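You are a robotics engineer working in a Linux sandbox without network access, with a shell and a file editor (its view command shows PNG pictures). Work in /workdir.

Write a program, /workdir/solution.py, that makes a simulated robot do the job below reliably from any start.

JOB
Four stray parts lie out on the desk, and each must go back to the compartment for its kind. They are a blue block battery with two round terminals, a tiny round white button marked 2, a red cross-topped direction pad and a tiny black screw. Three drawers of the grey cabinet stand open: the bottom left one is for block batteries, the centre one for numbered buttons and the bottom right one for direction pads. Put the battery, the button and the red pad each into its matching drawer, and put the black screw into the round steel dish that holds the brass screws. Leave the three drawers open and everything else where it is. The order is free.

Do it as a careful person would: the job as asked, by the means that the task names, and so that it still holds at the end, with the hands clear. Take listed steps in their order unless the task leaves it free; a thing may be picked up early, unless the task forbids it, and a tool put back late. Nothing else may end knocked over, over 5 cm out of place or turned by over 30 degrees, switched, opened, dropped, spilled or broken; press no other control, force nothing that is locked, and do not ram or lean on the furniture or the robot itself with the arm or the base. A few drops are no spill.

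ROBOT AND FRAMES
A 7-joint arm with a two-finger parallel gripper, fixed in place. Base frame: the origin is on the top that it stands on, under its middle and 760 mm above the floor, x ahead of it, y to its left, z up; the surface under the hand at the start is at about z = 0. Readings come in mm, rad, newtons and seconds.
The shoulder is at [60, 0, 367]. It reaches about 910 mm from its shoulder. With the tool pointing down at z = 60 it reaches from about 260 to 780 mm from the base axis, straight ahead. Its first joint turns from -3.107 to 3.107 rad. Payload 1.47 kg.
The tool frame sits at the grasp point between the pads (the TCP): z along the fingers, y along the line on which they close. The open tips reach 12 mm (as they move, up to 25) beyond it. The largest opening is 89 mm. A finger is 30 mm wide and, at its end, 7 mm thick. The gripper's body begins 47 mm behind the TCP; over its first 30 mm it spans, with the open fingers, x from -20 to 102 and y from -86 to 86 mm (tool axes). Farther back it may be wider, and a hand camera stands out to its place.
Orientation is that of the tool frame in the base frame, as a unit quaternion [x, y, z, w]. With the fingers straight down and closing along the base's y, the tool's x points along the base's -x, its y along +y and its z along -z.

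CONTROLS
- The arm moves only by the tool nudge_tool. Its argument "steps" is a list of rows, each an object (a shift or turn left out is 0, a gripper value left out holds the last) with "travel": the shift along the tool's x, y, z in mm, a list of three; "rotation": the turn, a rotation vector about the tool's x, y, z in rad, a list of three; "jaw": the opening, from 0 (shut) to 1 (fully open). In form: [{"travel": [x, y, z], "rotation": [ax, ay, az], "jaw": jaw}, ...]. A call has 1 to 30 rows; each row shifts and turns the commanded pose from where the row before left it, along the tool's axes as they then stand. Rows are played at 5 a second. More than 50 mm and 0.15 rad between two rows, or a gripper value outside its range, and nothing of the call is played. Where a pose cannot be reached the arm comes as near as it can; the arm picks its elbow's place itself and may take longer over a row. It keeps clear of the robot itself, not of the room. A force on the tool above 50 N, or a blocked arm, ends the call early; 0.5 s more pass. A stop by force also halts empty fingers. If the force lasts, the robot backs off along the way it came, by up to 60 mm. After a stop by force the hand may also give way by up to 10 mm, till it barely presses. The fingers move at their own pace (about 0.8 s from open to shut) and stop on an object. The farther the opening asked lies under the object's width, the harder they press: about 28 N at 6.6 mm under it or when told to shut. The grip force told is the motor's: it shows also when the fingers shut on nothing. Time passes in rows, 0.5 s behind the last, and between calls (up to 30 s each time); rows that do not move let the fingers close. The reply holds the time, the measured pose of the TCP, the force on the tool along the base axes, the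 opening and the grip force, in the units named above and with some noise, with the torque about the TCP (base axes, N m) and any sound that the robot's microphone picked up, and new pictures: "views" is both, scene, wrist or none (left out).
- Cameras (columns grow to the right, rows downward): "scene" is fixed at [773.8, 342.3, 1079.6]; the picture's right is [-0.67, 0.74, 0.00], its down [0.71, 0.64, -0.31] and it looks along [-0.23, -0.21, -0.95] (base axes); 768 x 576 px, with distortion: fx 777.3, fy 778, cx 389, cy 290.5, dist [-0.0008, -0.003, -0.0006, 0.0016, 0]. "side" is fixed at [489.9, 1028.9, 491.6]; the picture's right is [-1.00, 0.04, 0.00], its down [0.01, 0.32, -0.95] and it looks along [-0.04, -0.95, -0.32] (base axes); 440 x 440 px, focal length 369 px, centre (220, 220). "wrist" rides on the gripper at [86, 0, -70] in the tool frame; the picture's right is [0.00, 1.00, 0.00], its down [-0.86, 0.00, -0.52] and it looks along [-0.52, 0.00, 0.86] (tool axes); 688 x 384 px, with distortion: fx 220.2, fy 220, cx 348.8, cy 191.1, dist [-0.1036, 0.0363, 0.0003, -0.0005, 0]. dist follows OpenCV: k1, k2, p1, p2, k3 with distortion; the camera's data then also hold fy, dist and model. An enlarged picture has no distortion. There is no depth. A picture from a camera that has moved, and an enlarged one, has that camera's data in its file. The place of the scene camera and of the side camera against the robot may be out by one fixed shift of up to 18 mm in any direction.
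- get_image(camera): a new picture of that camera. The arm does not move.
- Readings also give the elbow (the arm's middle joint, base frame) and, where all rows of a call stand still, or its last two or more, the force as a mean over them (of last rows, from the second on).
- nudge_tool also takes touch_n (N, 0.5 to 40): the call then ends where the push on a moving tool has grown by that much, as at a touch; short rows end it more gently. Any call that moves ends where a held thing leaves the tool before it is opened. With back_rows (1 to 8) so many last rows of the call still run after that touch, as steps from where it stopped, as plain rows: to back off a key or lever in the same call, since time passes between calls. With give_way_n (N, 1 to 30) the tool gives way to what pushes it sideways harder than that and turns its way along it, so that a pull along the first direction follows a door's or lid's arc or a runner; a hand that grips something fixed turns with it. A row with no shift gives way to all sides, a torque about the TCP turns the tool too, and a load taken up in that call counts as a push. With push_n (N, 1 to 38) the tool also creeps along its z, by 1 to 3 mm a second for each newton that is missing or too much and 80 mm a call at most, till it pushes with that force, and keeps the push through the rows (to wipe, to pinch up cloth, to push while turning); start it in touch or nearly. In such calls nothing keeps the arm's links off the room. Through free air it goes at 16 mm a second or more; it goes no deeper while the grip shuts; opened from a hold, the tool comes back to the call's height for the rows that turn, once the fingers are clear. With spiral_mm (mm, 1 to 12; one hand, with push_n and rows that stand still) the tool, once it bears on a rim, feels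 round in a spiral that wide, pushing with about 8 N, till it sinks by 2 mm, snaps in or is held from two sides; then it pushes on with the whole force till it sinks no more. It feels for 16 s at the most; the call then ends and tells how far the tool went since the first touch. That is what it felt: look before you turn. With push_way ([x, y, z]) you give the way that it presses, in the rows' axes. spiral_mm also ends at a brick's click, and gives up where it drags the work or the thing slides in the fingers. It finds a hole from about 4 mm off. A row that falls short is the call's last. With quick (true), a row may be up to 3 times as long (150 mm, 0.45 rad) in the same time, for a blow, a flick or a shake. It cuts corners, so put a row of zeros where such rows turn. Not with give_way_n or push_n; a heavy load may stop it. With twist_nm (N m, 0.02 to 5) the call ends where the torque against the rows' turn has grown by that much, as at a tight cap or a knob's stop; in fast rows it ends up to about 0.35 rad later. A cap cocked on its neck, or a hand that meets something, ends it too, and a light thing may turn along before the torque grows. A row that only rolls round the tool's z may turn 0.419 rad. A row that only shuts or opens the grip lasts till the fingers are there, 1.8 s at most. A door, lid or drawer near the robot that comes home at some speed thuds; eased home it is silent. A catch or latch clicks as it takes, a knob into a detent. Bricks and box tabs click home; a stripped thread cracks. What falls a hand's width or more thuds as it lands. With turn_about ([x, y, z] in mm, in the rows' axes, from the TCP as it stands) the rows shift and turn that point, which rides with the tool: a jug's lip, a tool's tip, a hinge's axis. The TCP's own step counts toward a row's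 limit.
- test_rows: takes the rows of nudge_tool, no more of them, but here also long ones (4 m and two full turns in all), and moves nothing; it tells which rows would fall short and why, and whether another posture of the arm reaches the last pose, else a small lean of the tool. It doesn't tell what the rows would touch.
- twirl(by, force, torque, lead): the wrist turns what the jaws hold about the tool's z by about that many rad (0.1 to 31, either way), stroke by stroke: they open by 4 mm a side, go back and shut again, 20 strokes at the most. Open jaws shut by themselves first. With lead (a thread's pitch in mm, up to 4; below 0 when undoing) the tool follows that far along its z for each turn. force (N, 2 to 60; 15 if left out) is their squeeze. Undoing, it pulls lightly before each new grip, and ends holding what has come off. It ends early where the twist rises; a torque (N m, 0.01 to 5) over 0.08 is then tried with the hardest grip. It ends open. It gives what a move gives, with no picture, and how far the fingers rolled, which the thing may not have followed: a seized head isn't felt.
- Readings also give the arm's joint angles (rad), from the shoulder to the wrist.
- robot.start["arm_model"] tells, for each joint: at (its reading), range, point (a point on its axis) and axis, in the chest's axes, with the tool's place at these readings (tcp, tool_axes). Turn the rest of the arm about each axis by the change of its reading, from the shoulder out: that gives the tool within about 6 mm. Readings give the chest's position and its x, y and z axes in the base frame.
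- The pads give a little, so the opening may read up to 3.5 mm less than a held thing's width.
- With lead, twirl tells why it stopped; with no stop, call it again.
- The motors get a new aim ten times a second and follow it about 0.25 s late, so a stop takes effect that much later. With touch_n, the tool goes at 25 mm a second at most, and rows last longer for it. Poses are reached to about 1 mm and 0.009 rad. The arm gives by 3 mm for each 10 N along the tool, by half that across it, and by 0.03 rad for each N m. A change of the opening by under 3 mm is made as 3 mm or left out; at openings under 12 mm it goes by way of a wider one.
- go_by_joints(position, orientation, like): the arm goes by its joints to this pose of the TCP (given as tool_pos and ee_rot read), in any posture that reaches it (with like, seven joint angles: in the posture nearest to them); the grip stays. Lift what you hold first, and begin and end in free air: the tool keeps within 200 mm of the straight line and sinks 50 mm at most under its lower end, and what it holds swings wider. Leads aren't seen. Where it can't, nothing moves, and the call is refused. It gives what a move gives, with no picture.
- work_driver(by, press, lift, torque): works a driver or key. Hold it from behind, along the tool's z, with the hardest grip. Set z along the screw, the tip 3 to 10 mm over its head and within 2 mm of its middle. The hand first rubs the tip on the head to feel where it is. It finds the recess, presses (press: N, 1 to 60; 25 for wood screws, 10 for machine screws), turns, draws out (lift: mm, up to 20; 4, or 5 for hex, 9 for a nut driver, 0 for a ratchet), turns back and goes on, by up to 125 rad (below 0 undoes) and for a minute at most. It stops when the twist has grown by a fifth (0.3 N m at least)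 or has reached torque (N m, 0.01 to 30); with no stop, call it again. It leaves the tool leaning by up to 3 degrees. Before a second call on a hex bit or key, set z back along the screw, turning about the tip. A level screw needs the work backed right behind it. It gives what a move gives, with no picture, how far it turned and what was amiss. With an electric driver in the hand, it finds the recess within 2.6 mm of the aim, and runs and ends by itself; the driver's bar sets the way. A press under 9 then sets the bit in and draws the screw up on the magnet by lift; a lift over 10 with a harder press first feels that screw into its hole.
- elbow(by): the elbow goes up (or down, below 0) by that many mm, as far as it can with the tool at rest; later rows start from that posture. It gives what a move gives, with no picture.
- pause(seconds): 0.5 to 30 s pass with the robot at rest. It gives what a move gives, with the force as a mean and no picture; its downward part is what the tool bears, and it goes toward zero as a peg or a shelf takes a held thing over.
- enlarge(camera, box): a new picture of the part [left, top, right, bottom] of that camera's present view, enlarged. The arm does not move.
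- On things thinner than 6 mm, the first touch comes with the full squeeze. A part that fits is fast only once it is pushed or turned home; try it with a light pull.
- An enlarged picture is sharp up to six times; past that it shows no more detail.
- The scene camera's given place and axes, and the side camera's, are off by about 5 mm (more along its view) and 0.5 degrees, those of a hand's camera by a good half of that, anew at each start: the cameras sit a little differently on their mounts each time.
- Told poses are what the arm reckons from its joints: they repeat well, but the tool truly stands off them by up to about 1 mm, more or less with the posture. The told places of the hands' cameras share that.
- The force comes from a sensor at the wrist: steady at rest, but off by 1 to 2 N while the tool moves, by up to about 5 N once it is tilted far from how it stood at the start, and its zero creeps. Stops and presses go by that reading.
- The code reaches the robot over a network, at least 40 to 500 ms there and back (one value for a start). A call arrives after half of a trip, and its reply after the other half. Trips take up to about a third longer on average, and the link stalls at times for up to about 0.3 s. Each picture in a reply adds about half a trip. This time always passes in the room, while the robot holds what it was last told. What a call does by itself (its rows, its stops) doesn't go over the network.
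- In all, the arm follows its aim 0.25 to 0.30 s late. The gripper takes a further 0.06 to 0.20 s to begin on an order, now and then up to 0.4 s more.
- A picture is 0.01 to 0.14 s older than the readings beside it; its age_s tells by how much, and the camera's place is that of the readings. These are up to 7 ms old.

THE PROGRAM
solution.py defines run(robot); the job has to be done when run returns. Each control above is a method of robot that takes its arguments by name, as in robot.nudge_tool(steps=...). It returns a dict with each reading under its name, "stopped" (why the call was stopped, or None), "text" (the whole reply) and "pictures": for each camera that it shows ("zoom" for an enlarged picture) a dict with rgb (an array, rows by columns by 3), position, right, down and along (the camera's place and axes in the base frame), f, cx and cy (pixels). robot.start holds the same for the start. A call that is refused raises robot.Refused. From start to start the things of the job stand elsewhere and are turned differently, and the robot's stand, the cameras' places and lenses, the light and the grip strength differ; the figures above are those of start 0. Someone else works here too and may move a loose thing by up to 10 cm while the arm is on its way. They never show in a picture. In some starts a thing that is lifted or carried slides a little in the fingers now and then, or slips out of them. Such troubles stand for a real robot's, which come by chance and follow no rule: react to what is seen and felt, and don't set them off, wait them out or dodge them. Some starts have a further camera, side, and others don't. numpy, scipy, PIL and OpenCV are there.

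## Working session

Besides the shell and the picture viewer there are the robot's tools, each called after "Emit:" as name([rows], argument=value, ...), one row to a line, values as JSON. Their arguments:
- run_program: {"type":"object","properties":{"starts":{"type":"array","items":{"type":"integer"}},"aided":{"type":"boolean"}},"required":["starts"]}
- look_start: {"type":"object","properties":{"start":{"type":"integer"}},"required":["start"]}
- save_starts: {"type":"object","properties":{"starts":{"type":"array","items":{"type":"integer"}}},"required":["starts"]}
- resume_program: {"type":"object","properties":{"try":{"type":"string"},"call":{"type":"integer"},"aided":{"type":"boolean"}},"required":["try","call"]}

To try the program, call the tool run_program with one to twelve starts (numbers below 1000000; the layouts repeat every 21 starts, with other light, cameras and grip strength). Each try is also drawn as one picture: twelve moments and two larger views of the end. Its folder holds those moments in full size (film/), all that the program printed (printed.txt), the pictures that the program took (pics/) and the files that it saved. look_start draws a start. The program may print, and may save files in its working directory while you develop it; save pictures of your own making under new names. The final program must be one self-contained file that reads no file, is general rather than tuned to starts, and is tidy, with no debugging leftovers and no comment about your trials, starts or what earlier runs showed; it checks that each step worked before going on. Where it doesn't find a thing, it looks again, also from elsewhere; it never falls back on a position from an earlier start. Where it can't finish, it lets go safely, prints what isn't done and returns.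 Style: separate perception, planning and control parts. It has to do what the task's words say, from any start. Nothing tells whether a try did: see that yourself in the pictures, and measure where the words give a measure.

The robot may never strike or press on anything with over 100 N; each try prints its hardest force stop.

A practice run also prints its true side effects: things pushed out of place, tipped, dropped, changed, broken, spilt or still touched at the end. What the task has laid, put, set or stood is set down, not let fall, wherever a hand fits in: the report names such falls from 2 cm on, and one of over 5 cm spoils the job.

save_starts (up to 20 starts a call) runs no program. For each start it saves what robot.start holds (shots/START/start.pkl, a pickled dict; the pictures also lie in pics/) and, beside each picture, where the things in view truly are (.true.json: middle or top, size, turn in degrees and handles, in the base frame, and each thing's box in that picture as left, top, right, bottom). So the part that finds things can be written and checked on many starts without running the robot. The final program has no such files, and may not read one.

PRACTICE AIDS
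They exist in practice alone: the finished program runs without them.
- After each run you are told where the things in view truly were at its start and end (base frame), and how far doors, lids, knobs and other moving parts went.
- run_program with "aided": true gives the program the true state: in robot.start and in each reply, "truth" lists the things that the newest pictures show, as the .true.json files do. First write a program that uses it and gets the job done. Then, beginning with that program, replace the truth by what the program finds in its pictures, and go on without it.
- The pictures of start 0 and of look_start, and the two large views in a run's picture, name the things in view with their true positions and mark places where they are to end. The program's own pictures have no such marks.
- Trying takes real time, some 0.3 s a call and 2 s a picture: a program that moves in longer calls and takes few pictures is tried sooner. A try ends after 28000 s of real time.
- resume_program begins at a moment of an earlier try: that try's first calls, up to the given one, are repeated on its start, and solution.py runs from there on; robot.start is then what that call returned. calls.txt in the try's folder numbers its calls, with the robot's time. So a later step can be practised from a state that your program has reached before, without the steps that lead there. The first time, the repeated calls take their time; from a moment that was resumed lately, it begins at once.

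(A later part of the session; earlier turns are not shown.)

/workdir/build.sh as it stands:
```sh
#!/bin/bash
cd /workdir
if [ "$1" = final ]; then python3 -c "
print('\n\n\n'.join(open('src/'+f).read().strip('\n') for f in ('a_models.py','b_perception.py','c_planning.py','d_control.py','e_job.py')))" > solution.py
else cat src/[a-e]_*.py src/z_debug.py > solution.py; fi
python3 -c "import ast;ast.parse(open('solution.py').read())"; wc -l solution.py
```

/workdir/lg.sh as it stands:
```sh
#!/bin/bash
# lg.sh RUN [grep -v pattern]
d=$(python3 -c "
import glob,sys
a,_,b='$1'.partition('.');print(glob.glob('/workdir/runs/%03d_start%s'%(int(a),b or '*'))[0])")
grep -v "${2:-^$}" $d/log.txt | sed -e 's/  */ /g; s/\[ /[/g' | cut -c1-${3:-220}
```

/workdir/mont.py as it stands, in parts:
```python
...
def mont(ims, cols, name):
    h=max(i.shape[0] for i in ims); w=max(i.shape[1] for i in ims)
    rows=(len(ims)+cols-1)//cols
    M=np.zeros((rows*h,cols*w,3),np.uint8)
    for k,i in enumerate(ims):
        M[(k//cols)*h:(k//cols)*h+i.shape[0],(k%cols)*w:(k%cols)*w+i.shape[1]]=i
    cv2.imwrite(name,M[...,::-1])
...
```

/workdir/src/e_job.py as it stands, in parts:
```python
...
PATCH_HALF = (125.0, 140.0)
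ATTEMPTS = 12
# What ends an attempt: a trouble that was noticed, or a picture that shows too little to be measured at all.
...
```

```bash
cd /workdir && ./build.sh && sed -i 's/^ATTEMPTS = 12/ATTEMPTS = 3/' solution.py && grep -n "ATTEMPTS" solution.py; sed -n 1,175p src/e_job.py
```

```text
2240 solution.py
1575:ATTEMPTS = 3
2154:            for _ in range(ATTEMPTS):
# ======================================================================================================
# The job
# ======================================================================================================

# Patches of the desk to look over, as (x, y) in the cabinet's frame: where work goes on, then all around.
NEAR_PATCHES = [(390, -70), (180, -70), (170, 170), (170, 410), (390, 410), (390, 170)]
FAR_PATCHES = [(380, 640), (150, 640), (0, 330), (280, 290), (280, 50), (540, 50), (290, -200), (60, -270)]
PATCH_HALF = (125.0, 140.0)
ATTEMPTS = 12
# What ends an attempt: a trouble that was noticed, or a picture that shows too little to be measured at all.
SETBACKS = (Trouble, ValueError, IndexError, cv2.error)
STEEP_TILT = 0.6
# A part is carried no higher than this over where it is let go, unless there is no other way.
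LOW_CARRY = 150.0
# Rather than let a part go from higher than this in a drawer, the hand first takes it anew on the open desk.
LOW_RELEASE = 18.0
# How far a drawer is slid in to get at a part beside it, and from where on it is pulled out again.
DEEPEST_PUSH, AJAR = 108.0, 15.0
# How high over the dish the hand stops to see that it is still there, and how hard the tips bear on the desk.
DISH_HEADROOM, DESK_PRELOAD = 20.0, 2.0


def square(centre, half, height=0.0):
    """Corners and middle of a level square, optionally also at a height above it."""
    offsets = np.r_[CORNER_SIGNS * [half, half, 0.5] + [0, 0, 0.5], [[0, 0, 0]]]
    return np.unique(centre + offsets * [1, 1, height], axis=0)


class Job:
    def __init__(self, robot):
        self.hand, self.arm = Hand(robot), ArmModel(robot.start)
        self.first_views = [View(picture) for picture in robot.start["pictures"].values()]
        self.cabinet = self.white = self.desk = None
        self.cabinet_views, self.calibrated = [], False
        self.sightings = {kind: [] for kind in PART_SIZE}
        self.dish_sightings = []
        self.last_seen, self.failed_grasps = {}, {kind: [] for kind in PART_SIZE}
        self.left, self.laid_out, self.unchecked_drawers = list(PART_SIZE), set(), set()

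    # ---- Getting about -------------------------------------------------------------------------------

    def room(self, target=None, without=(), hollow=None):
        """The room as it is known now; the part `target` and the discs `without` do not count as obstacles."""
        others = [self.sightings[kind][0] for kind in self.left
                  if self.sightings[kind] and (target is None or kind != target.kind)]
        others += [Part("dish", rim - DISH_RIM / 2 * UP, 0.0, DISH_SIZE) for _, rim in self.dish_sightings[:1]]
        if target is not None:
            without = [*without, (target.centre, target.radius + 5 + target.size[2] / 6)]
        return Room(self.arm, self.cabinet, (self.desk.clutter(others, without),), hollow)

    def go_to_any(self, goals, room):
        """Go to the first of some stances that the arm can get to, and tell whether there was one."""
        for goal in goals[:5]:
            for route in islice(plan_routes(room, self.hand.stance, goal, self.hand.opening), 3):
                if self.hand.can_follow(route.stances):
                    self.hand.follow(route.stances)
                    return True
        return False

    def travel(self, goals, room):
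        """Go to one of some stances, starting anew from the plain posture if the arm cannot get there."""
        if not self.hand.is_contorted:
            with suppress(FellShort):
                if self.go_to_any(goals, room):
                    return
        self.straighten()
        if not self.go_to_any(goals, room):
            raise Trouble("no clear way leads there")

    def straighten(self):
        """Bring the arm into its plain posture. That swings the hand, so it is done high over the open desk."""
        hand, shoulder = self.hand, self.arm.shoulder * [1, 1, 0]
        towards = self.cabinet.to_base([290, 0, 0]) - shoulder
        bearing = np.arctan2(towards[1], towards[0])
        home = np.r_[shoulder + 380 * heading(bearing) + 390 * UP, bearing, 0.0, 0.0]
        azimuths = (hand.stance[3], *(bearing + np.array([0.0, 1.3, -1.3])))
        with suppress(FellShort):
            self.go_to_any([np.r_[home[:3], azimuth, 0.0, 0.0] for azimuth in azimuths], self.room())
        if np.linalg.norm(hand.stance[:3] - home[:3]) > 60:
            with suppress(FellShort):
                self.rise()
            for position in (np.r_[hand.stance[:2], home[2]], home[:3]):
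                with suppress(FellShort):
                    hand.move(np.r_[position, hand.stance[3:]])
        hand.jump(home, [bearing, -0.4, 0.0, 2.1, 0.0, 1.4, 0.0])

    def line_up(self, stance):
        """Take on a steep tilt high up and from the plain posture, where the wrist bends the right way for it."""
        if abs(stance[5]) > STEEP_TILT:
            self.straighten()
            path = self.hand.aligned([np.r_[self.hand.stance[:3], stance[3], 0.0, tilt] for tilt in (0.0, stance[5])])
            if self.hand.can_follow(path):
                self.hand.follow([self.hand.stance, *path])

    def rise(self):
        """Get out of any tight place, to where the fingers may open."""
        room = self.room(hollow=self.cabinet.drawer_under(self.hand.stance[:3]))
        ways, _ = escapes(room, self.hand.stance, self.hand.opening, None, EMPTY_MARGINS + (22, 0, 0, 0))
        if len(ways):
            self.hand.follow(without_repeats(ways[0]), GENTLE)

    def face(self, bearing):
        """Look out in a direction from close by the robot, where nothing else can stand."""
        shoulder = self.arm.shoulder * [1, 1, 0]
        offset = self.hand.stance[:3] - shoulder
        present = np.arctan2(offset[1], offset[0])
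        if self.hand.stance[2] > 340 and np.hypot(*offset[:2]) > 330:
            self.hand.move(np.r_[shoulder + 310 * heading(present) + self.hand.stance[2] * UP, self.hand.stance[3:]])
        for angle in np.linspace(present, bearing, int(abs(bearing - present) / 1.0) + 2)[1:]:
            stance = np.r_[shoulder + 385 * heading(angle) + 310 * UP, angle + np.pi + 0.4, 0.0, -0.55]
            self.hand.jump(stance, [angle, -0.7, 0.0, 2.3, 0.0, 0.6, 2.7])

    # ---- Finding things ------------------------------------------------------------------------------

    def look(self, targets):
        view = self.hand.look(targets)
        self.desk.add(view)
        return view

    def look_at(self, targets, eye, leeway=40.0, hollow=None, frame=None):
        """Bring the camera to where it sees the targets from near `eye`, and take a picture of them or of `frame`."""
        room = self.room(hollow=hollow)
        self.travel(plan_looks(room, self.hand.lens, self.hand.stance, targets, eye, self.hand.opening, leeway), room)
        return self.look(targets if frame is None else frame)

    def find_cabinet(self):
        """Turn to where the first pictures suggest the cabinet is, if that is nearby, and on round until it shows."""
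        guess, _ = guess_cabinet(self.first_views, cell=6.0)
        likely, here = (np.arctan2(point[1], point[0]) for point in (guess.origin, self.hand.stance))
        bearings = list(here + np.array([0.0, 0.7, -0.7, 0.35, -0.35, 1.4, -1.4, 2.1, -2.1, 2.8, -2.8]))
        bearings.insert(0 if abs(likely - here) < 0.9 else 3, likely)
        for bearing in np.clip(bearings, -2.7, 2.7):
            with suppress(Trouble):
                self.face(bearing)
            guess, _ = guess_cabinet([self.hand.look()], cell=5.0)
            view = self.hand.look(guess.to_base(box_corners(box((-45, 95), (-190, 190), (0, 200)))))
            guess, labels = guess_cabinet([view], guess.origin, 320.0, 2.0, guess.yaw + np.radians(np.arange(-9, 10)))
            cabinet, edges = fit_cabinet([view], guess, (9.0, 6.0, 4.0, 3.0))
            if labels > 3.0 and edges > 0.5:
                self.cabinet, self.white = cabinet, measure_white(view, cabinet)
                self.desk, self.cabinet_views = DeskMap(cabinet, self.white), [view]
                return
        raise Trouble("the cabinet was not found")

    def calibrate(self):
        """Measure how the camera sits on the hand, once its fingers show against a bright ground."""
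        if not self.calibrated:
            error, share = measure_mount_error([self.hand.look_at_fingers()])
            if share > 0.8:
                self.hand.mount_error[:], self.calibrated = error, True

    def refit_cabinet(self, view):
        cabinet, edges = fit_cabinet([*self.cabinet_views, view], self.cabinet)
        if edges < 0.35:
            raise Trouble("the open drawers do not show where they were expected")
        self.cabinet = cabinet
        self.cabinet_views = [*self.cabinet_views[-8:], view]

    def note_sightings(self, view, near):
        """Keep, the likeliest first, whatever in a picture may be one of the stray parts or the dish."""
        for kind in self.left:
            known = sorted(find_parts(view, kind, self.white, self.cabinet, near) + self.sightings[kind],
                           key=lambda part: -part.quality)
            self.sightings[kind] = [part for rank, part in enumerate(known)
                                    if all(np.linalg.norm(part.centre - other.centre) > 20 for other in known[:rank])]
        if "screw" in self.left:
            self.dish_sightings = sorted(find_dishes(view, self.cabinet, near, 450.0) + self.dish_sightings,
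                                         key=lambda sighting: -sighting[0])

    def look_over(self, patch, height):
        corners = self.cabinet.to_base(np.r_[patch, 0.0] + np.unique(CORNER_SIGNS * [*PATCH_HALF, 0], axis=0))
        middle = corners.mean(0)
        view = self.look_at(np.r_[corners, [middle]], middle + height * UP, 70.0)
        self.calibrate()
        self.note_sightings(view, middle)
```

Emit:
run_program(starts=[117,121,125,118])

```text
start 117: the program ran to its end; ended at 504 s after 208 calls; force stops 0; side effects: none; picture: runs/042_start117/film.png
truly, at the start (base frame, mm): block battery middle [141.0, 451.0, 24.0], turned -65.0 degrees; bottom left spares cabinet drawer inside top [472.0, 401.0, 12.0], turned -90.0 degrees; face button middle [239.0, 117.0, 5.0], turned 62.0 degrees; middle middle spares cabinet drawer inside top [472.0, 285.0, 89.0], turned -90.0 degrees; red direction pad middle [293.0, 167.0, 4.0], turned -141.0 degrees; bottom right spares cabinet drawer inside top [472.0, 169.0, 12.0], turned -90.0 degrees; screw dish middle [61.0, -249.0, 12.0], turned -89.0 degrees; top left spares cabinet drawer middle [590.0, 401.0, 184.0], slid to 0.0 (shut 0.0, open 125.0); top middle spares cabinet drawer middle [590.0, 285.0, 184.0], slid to 0.0 (shut 0.0, open 125.0); face button middle [432.0, 307.0, 94.0], turned -90.0 degrees; middle middle spares cabinet drawer middle [470.0, 285.0, 107.0], slid to 120.0 (shut 0.0, open 125.0); face button middle [472.0, 307.0, 94.0], turned -90.0 degrees; face button middle [472.0, 263.0, 94.0], turned -90.0 degrees; black spare shell middle [577.0, 230.0, 620.0], turned -90.0 degrees; middle left spares cabinet drawer middle [590.0, 401.0, 107.0], slid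 to 0.0 (shut 0.0, open 125.0); top right spares cabinet drawer middle [590.0, 169.0, 184.0], slid to 0.0 (shut 0.0, open 125.0)
truly, at the end (base frame, mm): block battery middle [458.0, 399.0, 20.0], turned 138.0 degrees; bottom left spares cabinet drawer inside top [471.0, 401.0, 12.0], turned -90.0 degrees; face button middle [439.0, 282.0, 94.0], turned 175.0 degrees; middle middle spares cabinet drawer inside top [472.0, 285.0, 89.0], turned -90.0 degrees; red direction pad middle [449.0, 181.0, 20.0], turned 46.0 degrees; bottom right spares cabinet drawer inside top [472.0, 169.0, 12.0], turned -90.0 degrees; small screw middle [60.0, -257.0, 16.0], turned 135.0 degrees; screw dish middle [61.0, -249.0, 12.0], turned -89.0 degrees; brass screw middle [49.0, -264.0, 16.0], turned 95.0 degrees; brass screw middle [50.0, -246.0, 16.0], turned -155.0 degrees; grey-faced rumble motor middle [288.0, -332.0, 12.0], turned -86.0 degrees; black precision screwdriver middle [247.0, -387.0, 9.0], turned 161.0 degrees; pouch battery middle [297.0, -305.0, 13.0], turned -62.0 degrees; silver-faced rumble motor middle [311.0, -281.0, 12.0], turned -94.0 degrees
truly, parts that move: top left spares cabinet drawer slides from 0 (shut) to 125 (open) mm: 0 at the start, 0 to 0 on the way, 0 at the end; top middle spares cabinet drawer slides from 0 (shut) to 125 (open) mm: 0 at the start, 0 to 0 on the way, 0 at the end; middle middle spares cabinet drawer slides from 0 (shut) to 125 (open) mm: 120 at the start, 120 to 120 on the way, 120 at the end; middle left spares cabinet drawer slides from 0 (shut) to 125 (open) mm: 0 at the start, 0 to 0 on the way, 0 at the end; top right spares cabinet drawer slides from 0 (shut) to 125 (open) mm: 0 at the start, 0 to 0 on the way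, 0 at the end; bottom right spares cabinet drawer slides from 0 (shut) to 125 (open) mm: 120 at the start, 120 to 120 on the way, 120 at the end; bottom left spares cabinet drawer slides from 0 (shut) to 125 (open) mm: 120 at the start, 120 to 121 on the way, 121 at the end; isopropyl alcohol spray trigger turns from 0 (shut) to 20 (open) degrees: -0 at the start, -0 to -0 on the way, -0 at the end
battery: the part slipped out of the fingers
battery: put away
button: put away
pad: put away
screw: put away
all four parts are put away
cpu 81

start 121: the program ran to its end; ended at 1664 s after 697 calls; force stops 0; side effects: none; picture: runs/042_start121/film.png
truly, at the start (base frame, mm): block battery middle [258.0, 455.0, 24.0], turned 55.0 degrees; bottom left spares cabinet drawer inside top [471.0, 401.0, 12.0], turned -90.0 degrees; face button middle [203.0, 104.0, 5.0], turned -158.0 degrees; middle middle spares cabinet drawer inside top [471.0, 285.0, 89.0], turned -90.0 degrees; red direction pad middle [254.0, 115.0, 4.0], turned 171.0 degrees; bottom right spares cabinet drawer inside top [471.0, 169.0, 12.0], turned -90.0 degrees; screw dish middle [114.0, -232.0, 12.0], turned -15.0 degrees; blue spare shell middle [577.0, 40.0, 620.0], turned -90.0 degrees; black spare shell middle [577.0, 230.0, 620.0], turned -90.0 degrees; isopropyl alcohol spray trigger middle [574.0, -143.0, 180.0], turned to -0.0 degrees (shut 0.0, open 20.0); top right spares cabinet drawer middle [590.0, 169.0, 184.0], slid to 0.0 (shut 0.0, open 125.0); cell charger plug middle [688.0, -30.0, 140.0], turned -90.0 degrees; middle right spares cabinet drawer middle [590.0, 169.0, 107.0], slid to 0.0 (shut 0.0, open 125.0); top middle spares cabinet drawer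 middle [590.0, 285.0, 184.0], slid to 0.0 (shut 0.0, open 125.0)
truly, at the end (base frame, mm): block battery middle [462.0, 397.0, 36.0], turned -127.0 degrees; bottom left spares cabinet drawer inside top [472.0, 401.0, 12.0], turned -90.0 degrees; face button middle [472.0, 284.0, 94.0], turned -13.0 degrees; middle middle spares cabinet drawer inside top [471.0, 285.0, 89.0], turned -90.0 degrees; red direction pad middle [309.0, 68.0, 14.0], turned -86.0 degrees; bottom right spares cabinet drawer inside top [471.0, 169.0, 12.0], turned -90.0 degrees; screw dish middle [114.0, -232.0, 12.0], turned -15.0 degrees; face button middle [431.0, 307.0, 94.0], turned -90.0 degrees; middle middle spares cabinet drawer middle [470.0, 285.0, 107.0], slid to 120.0 (shut 0.0, open 125.0); face button middle [471.0, 307.0, 94.0], turned -90.0 degrees; face button middle [471.0, 263.0, 94.0], turned -90.0 degrees; open ink pad middle [80.0, 420.0, 6.0], turned -90.0 degrees; block battery middle [432.0, 423.0, 36.0], turned -90.0 degrees; top left spares cabinet drawer middle [590.0, 401.0, 184.0], slid to 0.0 (shut 0.0, open 125.0); top middle spares cabinet drawer middle [590.0, 285.0, 184.0], slid to 0.0 (shut 0.0, open 125.0); spare silver-faced rumble motor middle [592.0, 381.0, 176.0], turned -90.0 degrees
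truly, parts that move: isopropyl alcohol spray trigger turns from 0 (shut) to 20 (open) degrees: -0 at the start, -0 to -0 on the way, -0 at the end; top right spares cabinet drawer slides from 0 (shut) to 125 (open) mm: 0 at the start, 0 to 0 on the way, 0 at the end; middle right spares cabinet drawer slides from 0 (shut) to 125 (open) mm: 0 at the start, 0 to 0 on the way, 0 at the end; top middle spares cabinet drawer slides from 0 (shut) to 125 (open) mm: 0 at the start, 0 to 0 on the way, 0 at the end; left trigger turns from 0 (shut) to 18 (open) degrees: -0 at the start, -0 to -0 on the way, -0 at the end; right trigger turns from 0 (shut) to 18 (open) degrees: -0 at the start, -0 to -0 on the way, -0 at the end; left bumper button slides from 0 (shut) to 1 (open) mm: -0 at the start, -0 to -0 on the way, -0 at the end; gold reset button slides from 0 (shut) to 1 (open) mm: -0 at the start, -0 to -0 on the way, -0 at the end
battery: the part slipped out of the fingers
battery: put away
button: put away
pad: the part slipped out of the fingers
pad: the fingers met something on the way down
pad: the fingers did not get down beside it
screw: the part slipped out of the fingers
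screw: it was not found
could not look everywhere: the arm was stopped (stopped in row 5: the arm was blocked (hand on something outside); the commanded pose is now the measured one)
screw: it was not found
not done: pad, screw
cpu 332

start 125: the program ran to its end; ended at 1142 s after 487 calls; force stops 0; side effects: none; picture: runs/042_start125/film.png
truly, at the start (base frame, mm): block battery middle [474.0, 349.0, 24.0], turned -89.0 degrees; bottom left spares cabinet drawer inside top [829.0, 233.0, 12.0], turned -135.0 degrees; face button middle [392.0, 178.0, 5.0], turned 84.0 degrees; middle middle spares cabinet drawer inside top [747.0, 151.0, 89.0], turned -135.0 degrees; red direction pad middle [472.0, 173.0, 4.0], turned -137.0 degrees; bottom right spares cabinet drawer inside top [665.0, 69.0, 12.0], turned -135.0 degrees; screw dish middle [221.0, 140.0, 12.0], turned -172.0 degrees; repair card middle [396.0, 495.0, 0.0], turned -135.0 degrees; rubber stamp middle [509.0, 608.0, 39.0], turned -135.0 degrees
truly, at the end (base frame, mm): block battery middle [800.0, 245.0, 36.0], turned -45.0 degrees; bottom left spares cabinet drawer inside top [829.0, 233.0, 12.0], turned -135.0 degrees; face button middle [728.0, 172.0, 94.0], turned -179.0 degrees; middle middle spares cabinet drawer inside top [747.0, 151.0, 89.0], turned -135.0 degrees; red direction pad middle [561.0, 158.0, 4.0], turned 27.0 degrees; bottom right spares cabinet drawer inside top [665.0, 69.0, 12.0], turned -135.0 degrees; screw dish middle [221.0, 140.0, 12.0], turned -172.0 degrees; white cell pack middle [476.0, 93.0, 5.0], turned -132.0 degrees; blue cell pack middle [508.0, 66.0, 5.0], turned -140.0 degrees
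truly, parts that move: isopropyl alcohol spray trigger turns from 0 (shut) to 20 (open) degrees: -0 at the start, -0 to -0 on the way, -0 at the end; top right spares cabinet drawer slides from 0 (shut) to 125 (open) mm: 0 at the start, 0 to 0 on the way, 0 at the end; charge key slides from 0 (shut) to 2 (open) mm: -0 at the start, -0 to -0 on the way, -0 at the end; bottom right spares cabinet drawer slides from 0 (shut) to 125 (open) mm: 120 at the start, 120 to 120 on the way, 120 at the end; store key slides from 0 (shut) to 2 (open) mm: -0 at the start, -0 to -0 on the way, -0 at the end; middle middle spares cabinet drawer slides from 0 (shut) to 125 (open) mm: 120 at the start, 120 to 120 on the way, 120 at the end; bottom left spares cabinet drawer slides from 0 (shut) to 125 (open) mm: 120 at the start, 120 to 120.3 on the way, 120.3 at the end; top middle spares cabinet drawer slides from 0 (shut) to 125 (open) mm: 0 at the start, 0 to 0 on the way, 0 at the end
battery: the part slipped out of the fingers
battery: put away
button: put away
pad: the part slipped out of the fingers
pad: the fingers closed to 0.0 mm instead of 25 mm
pad: the part slipped out of the fingers
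screw: the part slipped out of the fingers
screw: the arm was stopped (stopped in row 4: the arm was blocked (arm near the robot's body); the commanded pose is now the measured one)
screw: it was not found
screw: it was not found
not done: pad, screw
cpu 231

start 118: the program ran to its end; ended at 580 s after 208 calls; force stops 0; side effects: none; picture: runs/042_start118/film.png
truly, at the start (base frame, mm): block battery middle [665.0, 72.0, 24.0], turned 1.0 degrees; face button middle [501.0, 163.0, 5.0], turned 170.0 degrees; middle middle spares cabinet drawer inside top [712.0, 45.0, 89.0], turned -135.0 degrees; red direction pad middle [430.0, 44.0, 4.0], turned -172.0 degrees; bottom right spares cabinet drawer inside top [630.0, -37.0, 12.0], turned -135.0 degrees; screw dish middle [301.0, 62.0, 12.0], turned -3.0 degrees; soda crystals tub middle [465.0, -352.0, 664.0], turned -135.0 degrees; isopropyl alcohol spray trigger middle [482.0, -330.0, 180.0], turned to -0.0 degrees (shut 0.0, open 20.0); top right spares cabinet drawer middle [713.0, -121.0, 184.0], slid to 0.0 (shut 0.0, open 125.0); white cell pack middle [441.0, -13.0, 5.0], turned -132.0 degrees; blue cell pack middle [473.0, -40.0, 5.0], turned -140.0 degrees
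truly, at the end (base frame, mm): block battery middle [802.0, 141.0, 36.0], turned -34.0 degrees; face button middle [683.0, 80.0, 94.0], turned -82.0 degrees; red direction pad middle [621.0, -25.0, 16.0], turned -41.0 degrees; small screw middle [285.0, 63.0, 16.0], turned -115.0 degrees; screw dish middle [301.0, 62.0, 12.0], turned -3.0 degrees; brass screw middle [315.0, 49.0, 16.0], turned -179.0 degrees; brass screw middle [298.0, 52.0, 16.0], turned -71.0 degrees; brass screw middle [304.0, 75.0, 16.0], turned 51.0 degrees; brass screw middle [288.0, 74.0, 16.0], turned -19.0 degrees; white cell pack middle [441.0, -13.0, 5.0], turned -132.0 degrees; blue cell pack middle [473.0, -40.0, 5.0], turned -140.0 degrees; black cell pack middle [506.0, -67.0, 5.0], turned -129.0 degrees; blue pry tool middle [291.0, -191.0, 4.0], turned -128.0 degrees; charge key middle [481.0, -221.0, 27.0], slid to -0.0 (shut 0.0, open 2.0); left motor lead middle [203.0, -251.0, 29.0]; silver-faced rumble motor middle [198.0, -242.0, 12.0], turned -139.0 degrees
truly, parts that move: isopropyl alcohol spray trigger turns from 0 (shut) to 20 (open) degrees: -0 at the start, -0 to -0 on the way, -0 at the end; top right spares cabinet drawer slides from 0 (shut) to 125 (open) mm: 0 at the start, 0 to 0 on the way, 0 at the end; middle middle spares cabinet drawer slides from 0 (shut) to 125 (open) mm: 120 at the start, 120 to 120 on the way, 120 at the end; bottom right spares cabinet drawer slides from 0 (shut) to 125 (open) mm: 120 at the start, 120 to 120 on the way, 120 at the end; middle right spares cabinet drawer slides from 0 (shut) to 125 (open) mm: 0 at the start, 0 to 0 on the way, 0 at the end; charge key slides from 0 (shut) to 2 (open) mm: -0 at the start, -0 to -0 on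 the way, -0 at the end; bottom left spares cabinet drawer slides from 0 (shut) to 125 (open) mm: 120 at the start, 119.8 to 120 on the way, 119.9 at the end; top left spares cabinet drawer slides from 0 (shut) to 125 (open) mm: 0 at the start, 0 to 0 on the way, 0 at the end
battery: it cannot be carried straight from where it lies
battery: put away
button: put away
pad: put away
screw: put away
all four parts are put away
cpu 90
```

```bash
cd /workdir && for r in 42.117 42.121 42.125; do echo == $r; ./lg.sh $r | grep -B7 -A1 "PRINT.*slipped" | grep -v test_rows | sed 's/ q \[[^]]*\]//' | cut -c1-200; done
```

```text
== 42.117
 look_again Part(battery [138.4 454.4] yaw 114 h 45 q 1.00) 0.3s
 #54 nudge 10 4.0 [324.9 -148.8 60.3] w 34.1 F [1.8 2.2 0.1] 
 #55 nudge 8 2.5 [326.1 -153.6 55.3] w 34.1 F [2.5 1.9 -0.2] 
 #56 nudge 1 [325.8 -153.6 55.8] w 17.7 F [1.9 1.8 1.4] 
 #57 nudge 5 [316.7 -133.1 81.9] w 17.7 F [1.8 2.1 -0.8] 
 #58 nudge 21 [306.7 -117.6 88.6] w 0.0 F [1.8 1.9 -1. ] stopped in row 9: the held thing left the tool; the commanded pose is now the measured one 
 #59 nudge 1 [306.7 -117.6 88.5] w 0.0 F [2. 2. -0.5] 
PRINT battery: the part slipped out of the fingers
 #60 nudge 3 [306.7 -117.5 100.6] w 0.0 F [2. 1.8 -0.5] 
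== 42.121
 look_again Part(battery [260.8 454.2] yaw 55 h 45 q 1.00) 0.2s
 #69 nudge 10 4.0 [214.9 -163.6 62.3] w 33.6 F [-0.2 0.4 0. ] 
 #70 nudge 8 2.5 [214.7 -166.4 54.2] w 33.6 F [0. -0.7 0.3] 
 #71 nudge 1 [214.8 -166.5 54.2] w 17.7 F [-0.1 -0.2 0.3] 
 #72 nudge 5 [221.7 -155.9 86.6] w 17.7 F [-0.1 0. 0. ] 
 #73 nudge 21 [189.9 -140.4 106. ] w 0.0 F [-0.2 -0.5 0.5] stopped in row 13: the held thing left the tool; the commanded pose is now the measured on 
 #74 nudge 1 [189.9 -140.4 105.9] w 0.0 F [-0.1 -0.3 0.1] 
PRINT battery: the part slipped out of the fingers
 #75 nudge 1 [189.9 -140.4 105.8] w 88.7 F [0.1 -0.6 0.3] 
--
 #165 nudge 18 [181.7 152.5 80.6] w 22.3 F [0. -0.5 0.2] 
 #166 nudge 18 [148.4 134.2 99. ] w 22.3 F [0.1 0. 0.1] 
 #167 nudge 18 [141.3 130.6 119.4] w 22.3 F [-0.1 -0.3 0.1] 
 #168 nudge 18 [134.9 126.5 139.1] w 22.3 F [-0.3 -0.1 0. ] 
 #169 nudge 17 3.5 [113.3 126.2 139.1] w 0.0 F [-0.3 0.2 0.1] stopped in row 4: the held thing left the tool; the commanded pose is now the measured one 
 #170 nudge 1 [113.2 126.2 139.1] w 0.0 F [-0.3 0. 0.2] 
 #171 nudge 4 [134.9 126.7 139.2] w 0.0 F [-0.3 -0.1 0. ] 
PRINT pad: the part slipped out of the fingers
 #172 nudge 1 [134.8 126.5 139.2] w 88.7 F [-0.5 0.1 0.2] 
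--
 #271 nudge 10 2.5 [129.7 321.8 25.2] w 19.7 F [0.3 0.4 0.4] stopped in row 8: the force on the tool changed by as much as was asked; the commanded pos 
 #272 nudge 6 [129.7 321.8 25.2] w 19.7 F [-1.6 0.4 6.6] 
 #273 nudge 1 [129.4 321.7 24.9] w 3.5 F [-0.3 -0.1 4.9] 
 #274 nudge 8 [129.5 321.5 103.8] w 3.5 F [-0.1 0.5 0.4] 
 #275 nudge 29 [250.3 401.7 132.1] w 3.5 F [0.3 0.3 0.3] 
 #276 nudge 29 [346.8 466.6 153.5] w 0.0 F [0. 0.3 0.2] stopped in row 21: the held thing left the tool; the commanded pose is now the measured on 
 #277 nudge 1 [346.8 466.6 153.5] w 0.0 F [0.2 0. 0.2] 
PRINT screw: the part slipped out of the fingers
 #278 nudge 8 [342. 483.4 231.6] w 0.0 F [0.4 0.2 0. ] 
== 42.125
 find_parts [Part(battery [473.6 351.2] yaw 92 h 45 q 1.00)] 0.2s
 look_again Part(battery [473.6 351.2] yaw 92 h 45 q 1.00) 0.3s
 #54 nudge 10 4.0 [324.9 62.9 65.5] w 33.2 F [-0.1 0.2 0.2] 
 #55 nudge 7 2.5 [328.6 59.9 60.2] w 33.2 F [-0.1 0.3 0.1] 
 #56 nudge 1 [328.7 59.7 60.6] w 17.6 F [-0.2 0.5 0.7] 
 #57 nudge 5 [328.7 59.9 91. ] w 0.0 F [0.1 0.2 -0.1] stopped in row 5: the held thing left the tool; the commanded pose is now the measured one 
 #58 nudge 1 [328.7 59.5 91.3] w 0.0 F [0. 0.6 -0.1] 
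PRINT battery: the part slipped out of the fingers
 #59 nudge 3 [328.8 59.9 103. ] w 0.0 F [-0.2 0.4 0.3] 
--
 look_again Part(pad [476. 175.2] yaw 45 h 8 q 1.00) 0.1s
 #140 nudge 10 4.0 [208.9 176.7 33.1] w 41.2 F [-0.1 0.1 0.4] 
 #141 nudge 8 2.5 [208.7 176.9 25.6] w 41.2 F [0.1 0.1 0.6] 
 #142 nudge 1 [208.7 176.8 26.1] w 23.9 F [0.4 0.1 1.7] 
 #143 nudge 5 [208.7 177.4 60.4] w 23.5 F [0. -0.1 0.3] 
 #144 nudge 23 [188.2 167. 73.5] w 0.0 F [0. 0.2 0.3] stopped in row 12: the held thing left the tool; the commanded pose is now the measured on 
 #145 nudge 1 [188. 167.1 73.4] w 0.0 F [0.1 0.2 0.1] 
PRINT pad: the part slipped out of the fingers
 #146 nudge 4 [188.2 167.2 96. ] w 0.0 F [-0.1 0.2 0.3] 
--
 #193 nudge 10 4.0 [251. 102.1 33.1] w 41.6 F [-0.2 0.2 0.6] 
 #194 nudge 8 2.5 [250.6 104. 25.8] w 41.6 F [0. 0.1 0.5] 
 #195 nudge 1 [250.6 103.9 26.3] w 23.1 F [0.1 0.2 1.3] 
 #196 nudge 5 [250.7 104.3 58. ] w 23.1 F [0. 0.4 0.1] 
 #197 nudge 22 [191.7 111.8 80.1] w 23.1 F [0. 0.1 0.5] 
 #198 nudge 22 [135.6 120.4 101.1] w 0.0 F [0. 0.5 0.6] stopped in row 19: the held thing left the tool; the commanded pose is now the measured on 
 #199 nudge 1 [135.5 120.3 101.1] w 0.0 F [0.1 0.2 0.3] 
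PRINT pad: the part slipped out of the fingers
 #200 nudge 10 [255.4 120.1 115.8] w 0.0 F [0.1 0.1 0.2] 
--
 #217 nudge 11 2.5 [128.9 318.3 25.3] w 20.4 F [-0.1 0. 0.9] stopped in row 11: the force on the tool changed by as much as was asked; the commanded po 
 #218 nudge 6 [128.8 318.2 25.3] w 20.4 F [-2. -0.1 6.2] 
 #219 nudge 1 [128.4 317.8 24.9] w 3.6 F [0. 0. 4.5] 
 #220 nudge 5 [128.8 318.2 55.6] w 3.6 F [0.2 0.2 0.3] 
 #221 nudge 29 [247.1 342.3 60.3] w 3.6 F [0.2 0.2 0.5] 
 #222 nudge 29 [340. 361.5 64.7] w 0.0 F [0.5 0.1 0.3] stopped in row 21: the held thing left the tool; the commanded pose is now the measured on 
 #223 nudge 1 [340. 361.8 64.7] w 0.0 F [0.2 0.1 0.5] 
PRINT screw: the part slipped out of the fingers
 #224 nudge 8 [340.9 360.1 74.5] w 0.0 F [0.5 -0.1 0.2] stopped in row 4: the arm was blocked (arm near the robot's body); the commanded pose is n 
```

```bash
cd /workdir && sed -n 175,225p src/e_job.py; cat truth.py | head -40
```

```text
        self.note_sightings(view, middle)
        return view

    def front_view(self):
        """A low view of the drawers, which also shows the nook under the centre one."""
        targets = self.cabinet.to_base([(75, y, z) for y in (-175, 175) for z in (0, 80)]
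                                       + [(75, 0, 155), (-20, 0, 0), (-20, 0, 45), (140, 0, 0)])
        return self.look_at(targets, self.cabinet.to_base([300, 0, 175]))

    def survey(self, patches, height):
        """Look over patches of the desk and into the nook, yielding each picture."""
        for patch in patches:
            try:
                if patch == "nook":
                    view = self.front_view()
                    self.note_sightings(view, self.cabinet.to_base([50, 0, 0]))
                else:
                    view = self.look_over(patch, height)
            except Trouble as trouble:
                print(f"could not look everywhere: {trouble}")
            else:
                yield view

    def searches(self, name):
        """Look for a thing in ever more places, giving the caller a turn before and after each picture."""
        yield
        patches = NEAR_PATCHES + ["nook"] + FAR_PATCHES
        if name in self.last_seen:
            x, y, _ = self.cabinet.to_local(self.last_seen[name])
            patches[:6] = sorted(NEAR_PATCHES, key=lambda patch: np.hypot(patch[0] - x, patch[1] - y))
            patches[:0] = [(max(x, 150), y)] + ["nook"] * bool(x < 220 and abs(y) < 200)
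        yield from self.survey(patches, 330.0)

    def best_match(self, view, expected, place, least_quality=0.5):
        """The likeliest part of the expected kind in a picture; what lies in the dish is not a stray."""
        for part in find_parts(view, expected.kind, self.white, self.cabinet, expected.centre):
            in_dish = place.name == "dish" and np.linalg.norm((part.centre - place.centre)[:2]) < DISH_RADIUS
            if part.quality > least_quality and not in_dish:
                return part
        return None

    def inspect(self, sighting, place):
        """Look closely at a sighting, or around it if nothing lies there; gives the part or None."""
        for _ in range(2):
            foot, eye = sighting.centre * [1, 1, 0], sighting.centre + 190 * UP
            if self.cabinet.overhangs(foot):
                eye = self.cabinet.to_base([230, self.cabinet.to_local(foot)[1] / 2, 150])
            frame = square(foot, 25 + 1.5 * sighting.radius, sighting.size[2])
            view = self.look_at(square(foot, sighting.radius, sighting.size[2]), eye, frame=frame)
            found = self.best_match(view, sighting, place)
            if found is not None:
import pickle, json, numpy as np, glob
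def things(i):
    out=[]
    for f in glob.glob(f'shots/{i}/pics/*.true.json'):
        out+=json.load(open(f))['things']
    return out
def layout(L):
    th=[]
    for i in (L,L+21,L+42):
        th+=things(i)
    d={}
    for t in th:
        p=t.get('centre',t.get('top'))
        if t['name']=='block battery' and p[2]>30: continue
        if t['name']=='face button' and p[2]>30: continue
        d.setdefault(t['name'],t)
    for n,off in (('middle middle',0),('bottom left',116),('bottom right',-116)):
        t=d.get(n+' spares cabinet drawer inside')
        if t:
            a=np.radians(t['yaw']-90); u=np.array([np.cos(a),np.sin(a)]); v=np.array([u[1],-u[0]])
            o=np.array(t['top'][:2])-off*v
            return d,o,u,v
    return d,None,None,None
if __name__=='__main__':
    for L in range(21):
        d,o,u,v=layout(L)
        if o is None: print(L,None); continue
        f=lambda p: (int((np.array(p[:2])-o)@u),int((np.array(p[:2])-o)@v))
        print(L,'o',o.round(),'u',u.round(2),'base',f([0,0]),*[(n[-6:],f(d[n]['centre']),int(d[n]['yaw']-np.degrees(np.arctan2(u[1],u[0])))%180) for n in ('block battery','face button','red direction pad','screw dish') if n in d])
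    al={}
    for L in range(21):
        d,o,u,v=layout(L)
        if o is None: continue
        for n,t in d.items():
            p=t.get('centre',t.get('top'))
            al.setdefault(n,[]).append((int((np.array(p[:2])-o)@u),int((np.array(p[:2])-o)@v),p[2],t.get('size')))
    for n,l in al.items():
        a=np.array([x[:2] for x in l]); print(n,len(l),a.min(0),a.max(0),l[0][2],l[0][3])
```

```bash
cd /workdir && ./lg.sh 42.125 | awk '/PRINT screw: the part slipped/{f=1} f' | grep -v -E "test_rows|#[0-9]+ (nudge|go_by)" | head -60; ./lg.sh 42.125 | grep -n -E "LOOK|plan_transfer" | sed -n 25,45p
```

```text
PRINT screw: the part slipped out of the fingers
PRINT screw: the arm was stopped (stopped in row 4: the arm was blocked (arm near the robot's body); the commanded pose is now the measured one)
 straighten None 0.8s
LOOK 41 inspect_dish f 374 eye [367. 368. 239.] [-53. -18. 12.]
 measure_dish [0.81, [223.7 141.6 24. ]] 0.1s
 brass_area 79.75 0.0s
LOOK 42 look_over f 397 eye [343. 355. 329.] [-52. -18. 19.]
 find_dishes [[0.79, [223.8 144.7 24. ]]] 0.5s
LOOK 43 look_over f 397 eye [390. 387. 339.] [-46. -22. 20.]
 find_parts [Part(screw [226.9 149.2] yaw 103 h 4 q 0.39), Part(screw [240.3 132.9] yaw 134 h 4 q 0.26)] 0.2s
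 find_dishes [[0.79, [223.3 144.8 24. ]]] 0.4s
LOOK 44 inspect f 717 eye [361. 359. 195.] [-69. -16. -3.]
LOOK 45 inspect f 284 eye [361. 359. 195.] [-69. -16. -3.]
LOOK 46 inspect f 769 eye [340. 364. 193.] [-81. -15. -3.]
LOOK 47 inspect f 266 eye [340. 364. 193.] [-81. -15. -3.]
LOOK 48 look_over f 324 eye [161. 401. 331.] [-83. -3. 26.]
 find_parts [Part(pad [566.3 159.3] yaw 47 h 8 q 1.00)] 0.0s
 find_parts [Part(screw [195.1 98.5] yaw 166 h 4 q 0.32)] 0.6s
 find_dishes [[0.53, [247.3 133.1 24. ]]] 0.5s
LOOK 49 inspect f 664 eye [359. 418. 205.] [154. 28. 7.]
 find_parts [Part(screw [225.3 149.3] yaw 89 h 4 q 0.31)] 0.1s
LOOK 50 inspect f 319 eye [359. 418. 205.] [154. 28. 7.]
 find_parts [Part(screw [225.1 149.5] yaw 86 h 4 q 0.29)] 0.2s
 straighten None 0.7s
LOOK 51 look_over f 467 eye [404. 171. 344.] [134. 1. 15.]
 find_dishes [[0.82, [216.7 145.2 24. ]]] 0.5s
LOOK 52 look_over f 350 eye [169. 171. 339.] [110. 1. 23.]
 find_parts [Part(pad [559.4 160.1] yaw 16 h 8 q 1.00)] 0.0s
 find_parts [Part(screw [585.9 98.9] yaw 51 h 4 q 0.38)] 0.2s
 find_dishes [[0.77, [219.2 146.1 24. ]], [0.48, [255.2 142.5 24. ]]] 0.5s
LOOK 53 inspect f 616 eye [90. 155. 190.] [62. -1. 1.]
LOOK 54 inspect f 238 eye [90. 155. 191.] [62. -1. 1.]
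LOOK 55 look_over f 327 eye [392. -78. 329.] [71. -0. 24.]
 find_dishes [[0.53, [766.4 492.9 24. ]]] 0.5s
LOOK 56 look_over f 336 eye [184. -77. 340.] [71. 0. 23.]
 find_parts [Part(screw [749.8 263.3] yaw 48 h 4 q 0.26)] 0.3s
 find_dishes [[0.50, [855.3 410.9 24. ]], [0.42, [567.3 529.7 24. ]]] 0.5s
LOOK 57 inspect f 712 eye [79. -76. 201.] [-24. 3. -1.]
LOOK 58 inspect f 238 eye [80. -77. 201.] [-24. 3. -1.]
 find_parts [Part(screw [251. 32.8] yaw 148 h 4 q 0.37)] 0.1s
LOOK 59 survey f 462 eye [300. -2. 179.] [135. 0. -24.]
 find_parts [Part(screw [571.3 -38.5] yaw 131 h 4 q 0.36)] 0.1s
LOOK 60 inspect f 707 eye [-14. 257. 195.] [-77. 0. 1.]
LOOK 61 inspect f 219 eye [-14. 257. 195.] [-77. 0. 1.]
 find_parts [Part(screw [210.7 153.9] yaw 129 h 4 q 0.35)] 0.1s
 straighten None 0.7s
LOOK 62 look_over f 397 eye [256. 670. 339.] [52. 22. 24.]
 straighten None 1.3s
LOOK 63 look_over f 349 eye [151. 639. 339.] [28. 17. 26.]
 find_dishes [[0.57, [219.3 141.8 24. ]]] 0.5s
 straighten None 0.7s
LOOK 64 look_over f 323 eye [-1. 327. 325.] [19. -0. 24.]
 find_parts [Part(pad [562.9 162.9] yaw 72 h 8 q 1.00)] 0.0s
 find_parts [Part(screw [566.1 -198.3] yaw 25 h 4 q 0.30)] 0.3s
 find_dishes [[0.46, [371.8 -141.3 24. ]], [0.45, [629.2 -341.1 24. ]], [0.45, [726.4 -207.9 24. ]]] 0.4s
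LOOK 65 inspect f 825 eye [-33. 355. 206.] [10. 4. 16.]
LOOK 66 inspect f 321 eye [-33. 355. 206.] [10. 4. 16.]
LOOK 67 look_over f 475 eye [273. 278. 342.] [-45. 0. 16.]
 find_dishes [[0.76, [223.9 149.9 24. ]]] 0.5s
LOOK 68 look_over f 465 eye [283. 51. 337.] [-45. -1. 17.]
136:LOOK 21 look_again f 1052 eye [240. 150. 164.] [23. -0. -0.]
157:LOOK 22 retake f 366 eye [34. -3. 344.] [13. -1. 12.]
162:LOOK 23 look_into f 371 eye [33. 111. 265.] [11. -0. 11.]
166:LOOK 24 inspect f 551 eye [212. 169. 195.] [14. -0. 0.]
168: plan_transfer [Rel(b19 o0 w 25 gtilt 0 gcost 0 at [13. 118. 35.] [37. 6. -11.] drop 19 h 15 sink 5 hang 10 cost 14), Route([[255, 246, 123], [210, 177, 126], [210, 177, 91]]), Route([[210, 177, 26], [210, 177, 61], [85,
172:LOOK 25 look_again f 825 eye [165. 103. 162.] [12. 0. -0.]
185:LOOK 26 retake f 371 eye [34. 111. 265.] [11. -0. 11.]
189:LOOK 27 look_into f 358 eye [31. 113. 262.] [10. 0. 12.]
193:LOOK 28 look_over f 319 eye [191. 165. 329.] [12. 0. 25.]
197:LOOK 29 inspect f 569 eye [207. 171. 195.] [11. -0. 1.]
199: plan_transfer [Rel(b19 o0 w 25 gtilt 0 gcost 0 at [13. 118. 35.] [37. 6. -11.] drop 19 h 15 sink 5 hang 10 cost 14), Route([[253, 244, 122], [203, 175, 126], [203, 175, 91]]), Route([[203, 175, 26], [203, 175, 58], [85,
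203:LOOK 30 look_again f 686 eye [203. 87. 161.] [43. -0. 0.]
218:LOOK 31 look_into f 394 eye [33. 115. 261.] [26. 1. 9.]
222:LOOK 32 inspect f 503 eye [204. 170. 193.] [25. -0. 3.]
223:LOOK 33 inspect f 251 eye [204. 170. 193.] [25. -0. 3.]
225:LOOK 34 look_over f 341 eye [210. 169. 341.] [21. 0. 23.]
230:LOOK 35 inspect f 538 eye [256. 97. 193.] [19. 1. 0.]
232: plan_transfer [Rel(b19 o0 w 25 gtilt 0 gcost 0 at [14. 117. 35.] [37. 5. -11.] drop 19 h 16 sink 6 hang 10 cost 14), Route([[292, 176, 121], [252, 104, 103], [252, 104, 91]]), Route([[252, 104, 26], [252, 104, 58], [74,
236:LOOK 36 look_again f 813 eye [209. 28. 162.] [14. -0. -0.]
250:LOOK 37 retake f 394 eye [33. 114. 261.] [26. 1. 9.]
254:LOOK 38 inspect_dish f 369 eye [360. 370. 235.] [-56. -19. 10.]
```

```bash
cd /workdir && ls runs/041_start117/pics | head -50 | tr '\n' ' '; cat mont.py
```

```text
000_scene.json 000_scene.png 000_side.json 000_side.png 000_wrist.json 000_wrist.png 004_zoom.json 004_zoom.png 005_zoom.json 005_zoom.png 011_zoom.json 011_zoom.png 012_zoom.json 012_zoom.png 015_zoom.json 015_zoom.png 020_zoom.json 020_zoom.png 024_zoom.json 024_zoom.png 032_zoom.json 032_zoom.png 046_zoom.json 046_zoom.png 052_zoom.json 052_zoom.png 058_zoom.json 058_zoom.png 061_zoom.json 061_zoom.png 070_zoom.json 070_zoom.png 083_zoom.json 083_zoom.png 087_zoom.json 087_zoom.png 090_zoom.json 090_zoom.png 094_zoom.json 094_zoom.png 097_zoom.json 097_zoom.png 1001_zoom.json 1001_zoom.png 1006_zoom.json 1006_zoom.png 101_zoom.json 101_zoom.png 1022_zoom.json 1022_zoom.png import pickle, sys, numpy as np, cv2
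def mont(ims, cols, name):
    h=max(i.shape[0] for i in ims); w=max(i.shape[1] for i in ims)
    rows=(len(ims)+cols-1)//cols
    M=np.zeros((rows*h,cols*w,3),np.uint8)
    for k,i in enumerate(ims):
        M[(k//cols)*h:(k//cols)*h+i.shape[0],(k%cols)*w:(k%cols)*w+i.shape[1]]=i
    cv2.imwrite(name,M[...,::-1])
if __name__=='__main__':
    cam=sys.argv[1]; ims=[]
    for i in sys.argv[3:]:
        s=pickle.load(open(f'shots/{i}/start.pkl','rb'))
        im=s['pictures'][cam]['rgb'].copy()
        cv2.putText(im,i,(5,25),0,0.9,(255,255,0),2); ims.append(im)
    mont(ims,int(sys.argv[2]),'v/m.png')
```

```bash
cd /workdir && python3 lib.py 42.125 38 41 44 49 && cp v/m.png v/a.png; python3 - <<'E'
import cv2,glob,re
from mont import mont
fs=sorted(glob.glob('runs/041_start117/pics/*_zoom.png'),key=lambda f:int(f.split('/')[-1].split('_')[0]))
ims=[]
for f in fs[8:17]:
    im=cv2.imread(f)[...,::-1].copy(); im=cv2.resize(im,(640,357)); cv2.putText(im,f.split('/')[-1],(5,22),0,0.7,(255,255,0),2); ims.append(im)
mont(ims,3,'v/b.png')
E
```

```text
(no output)
```

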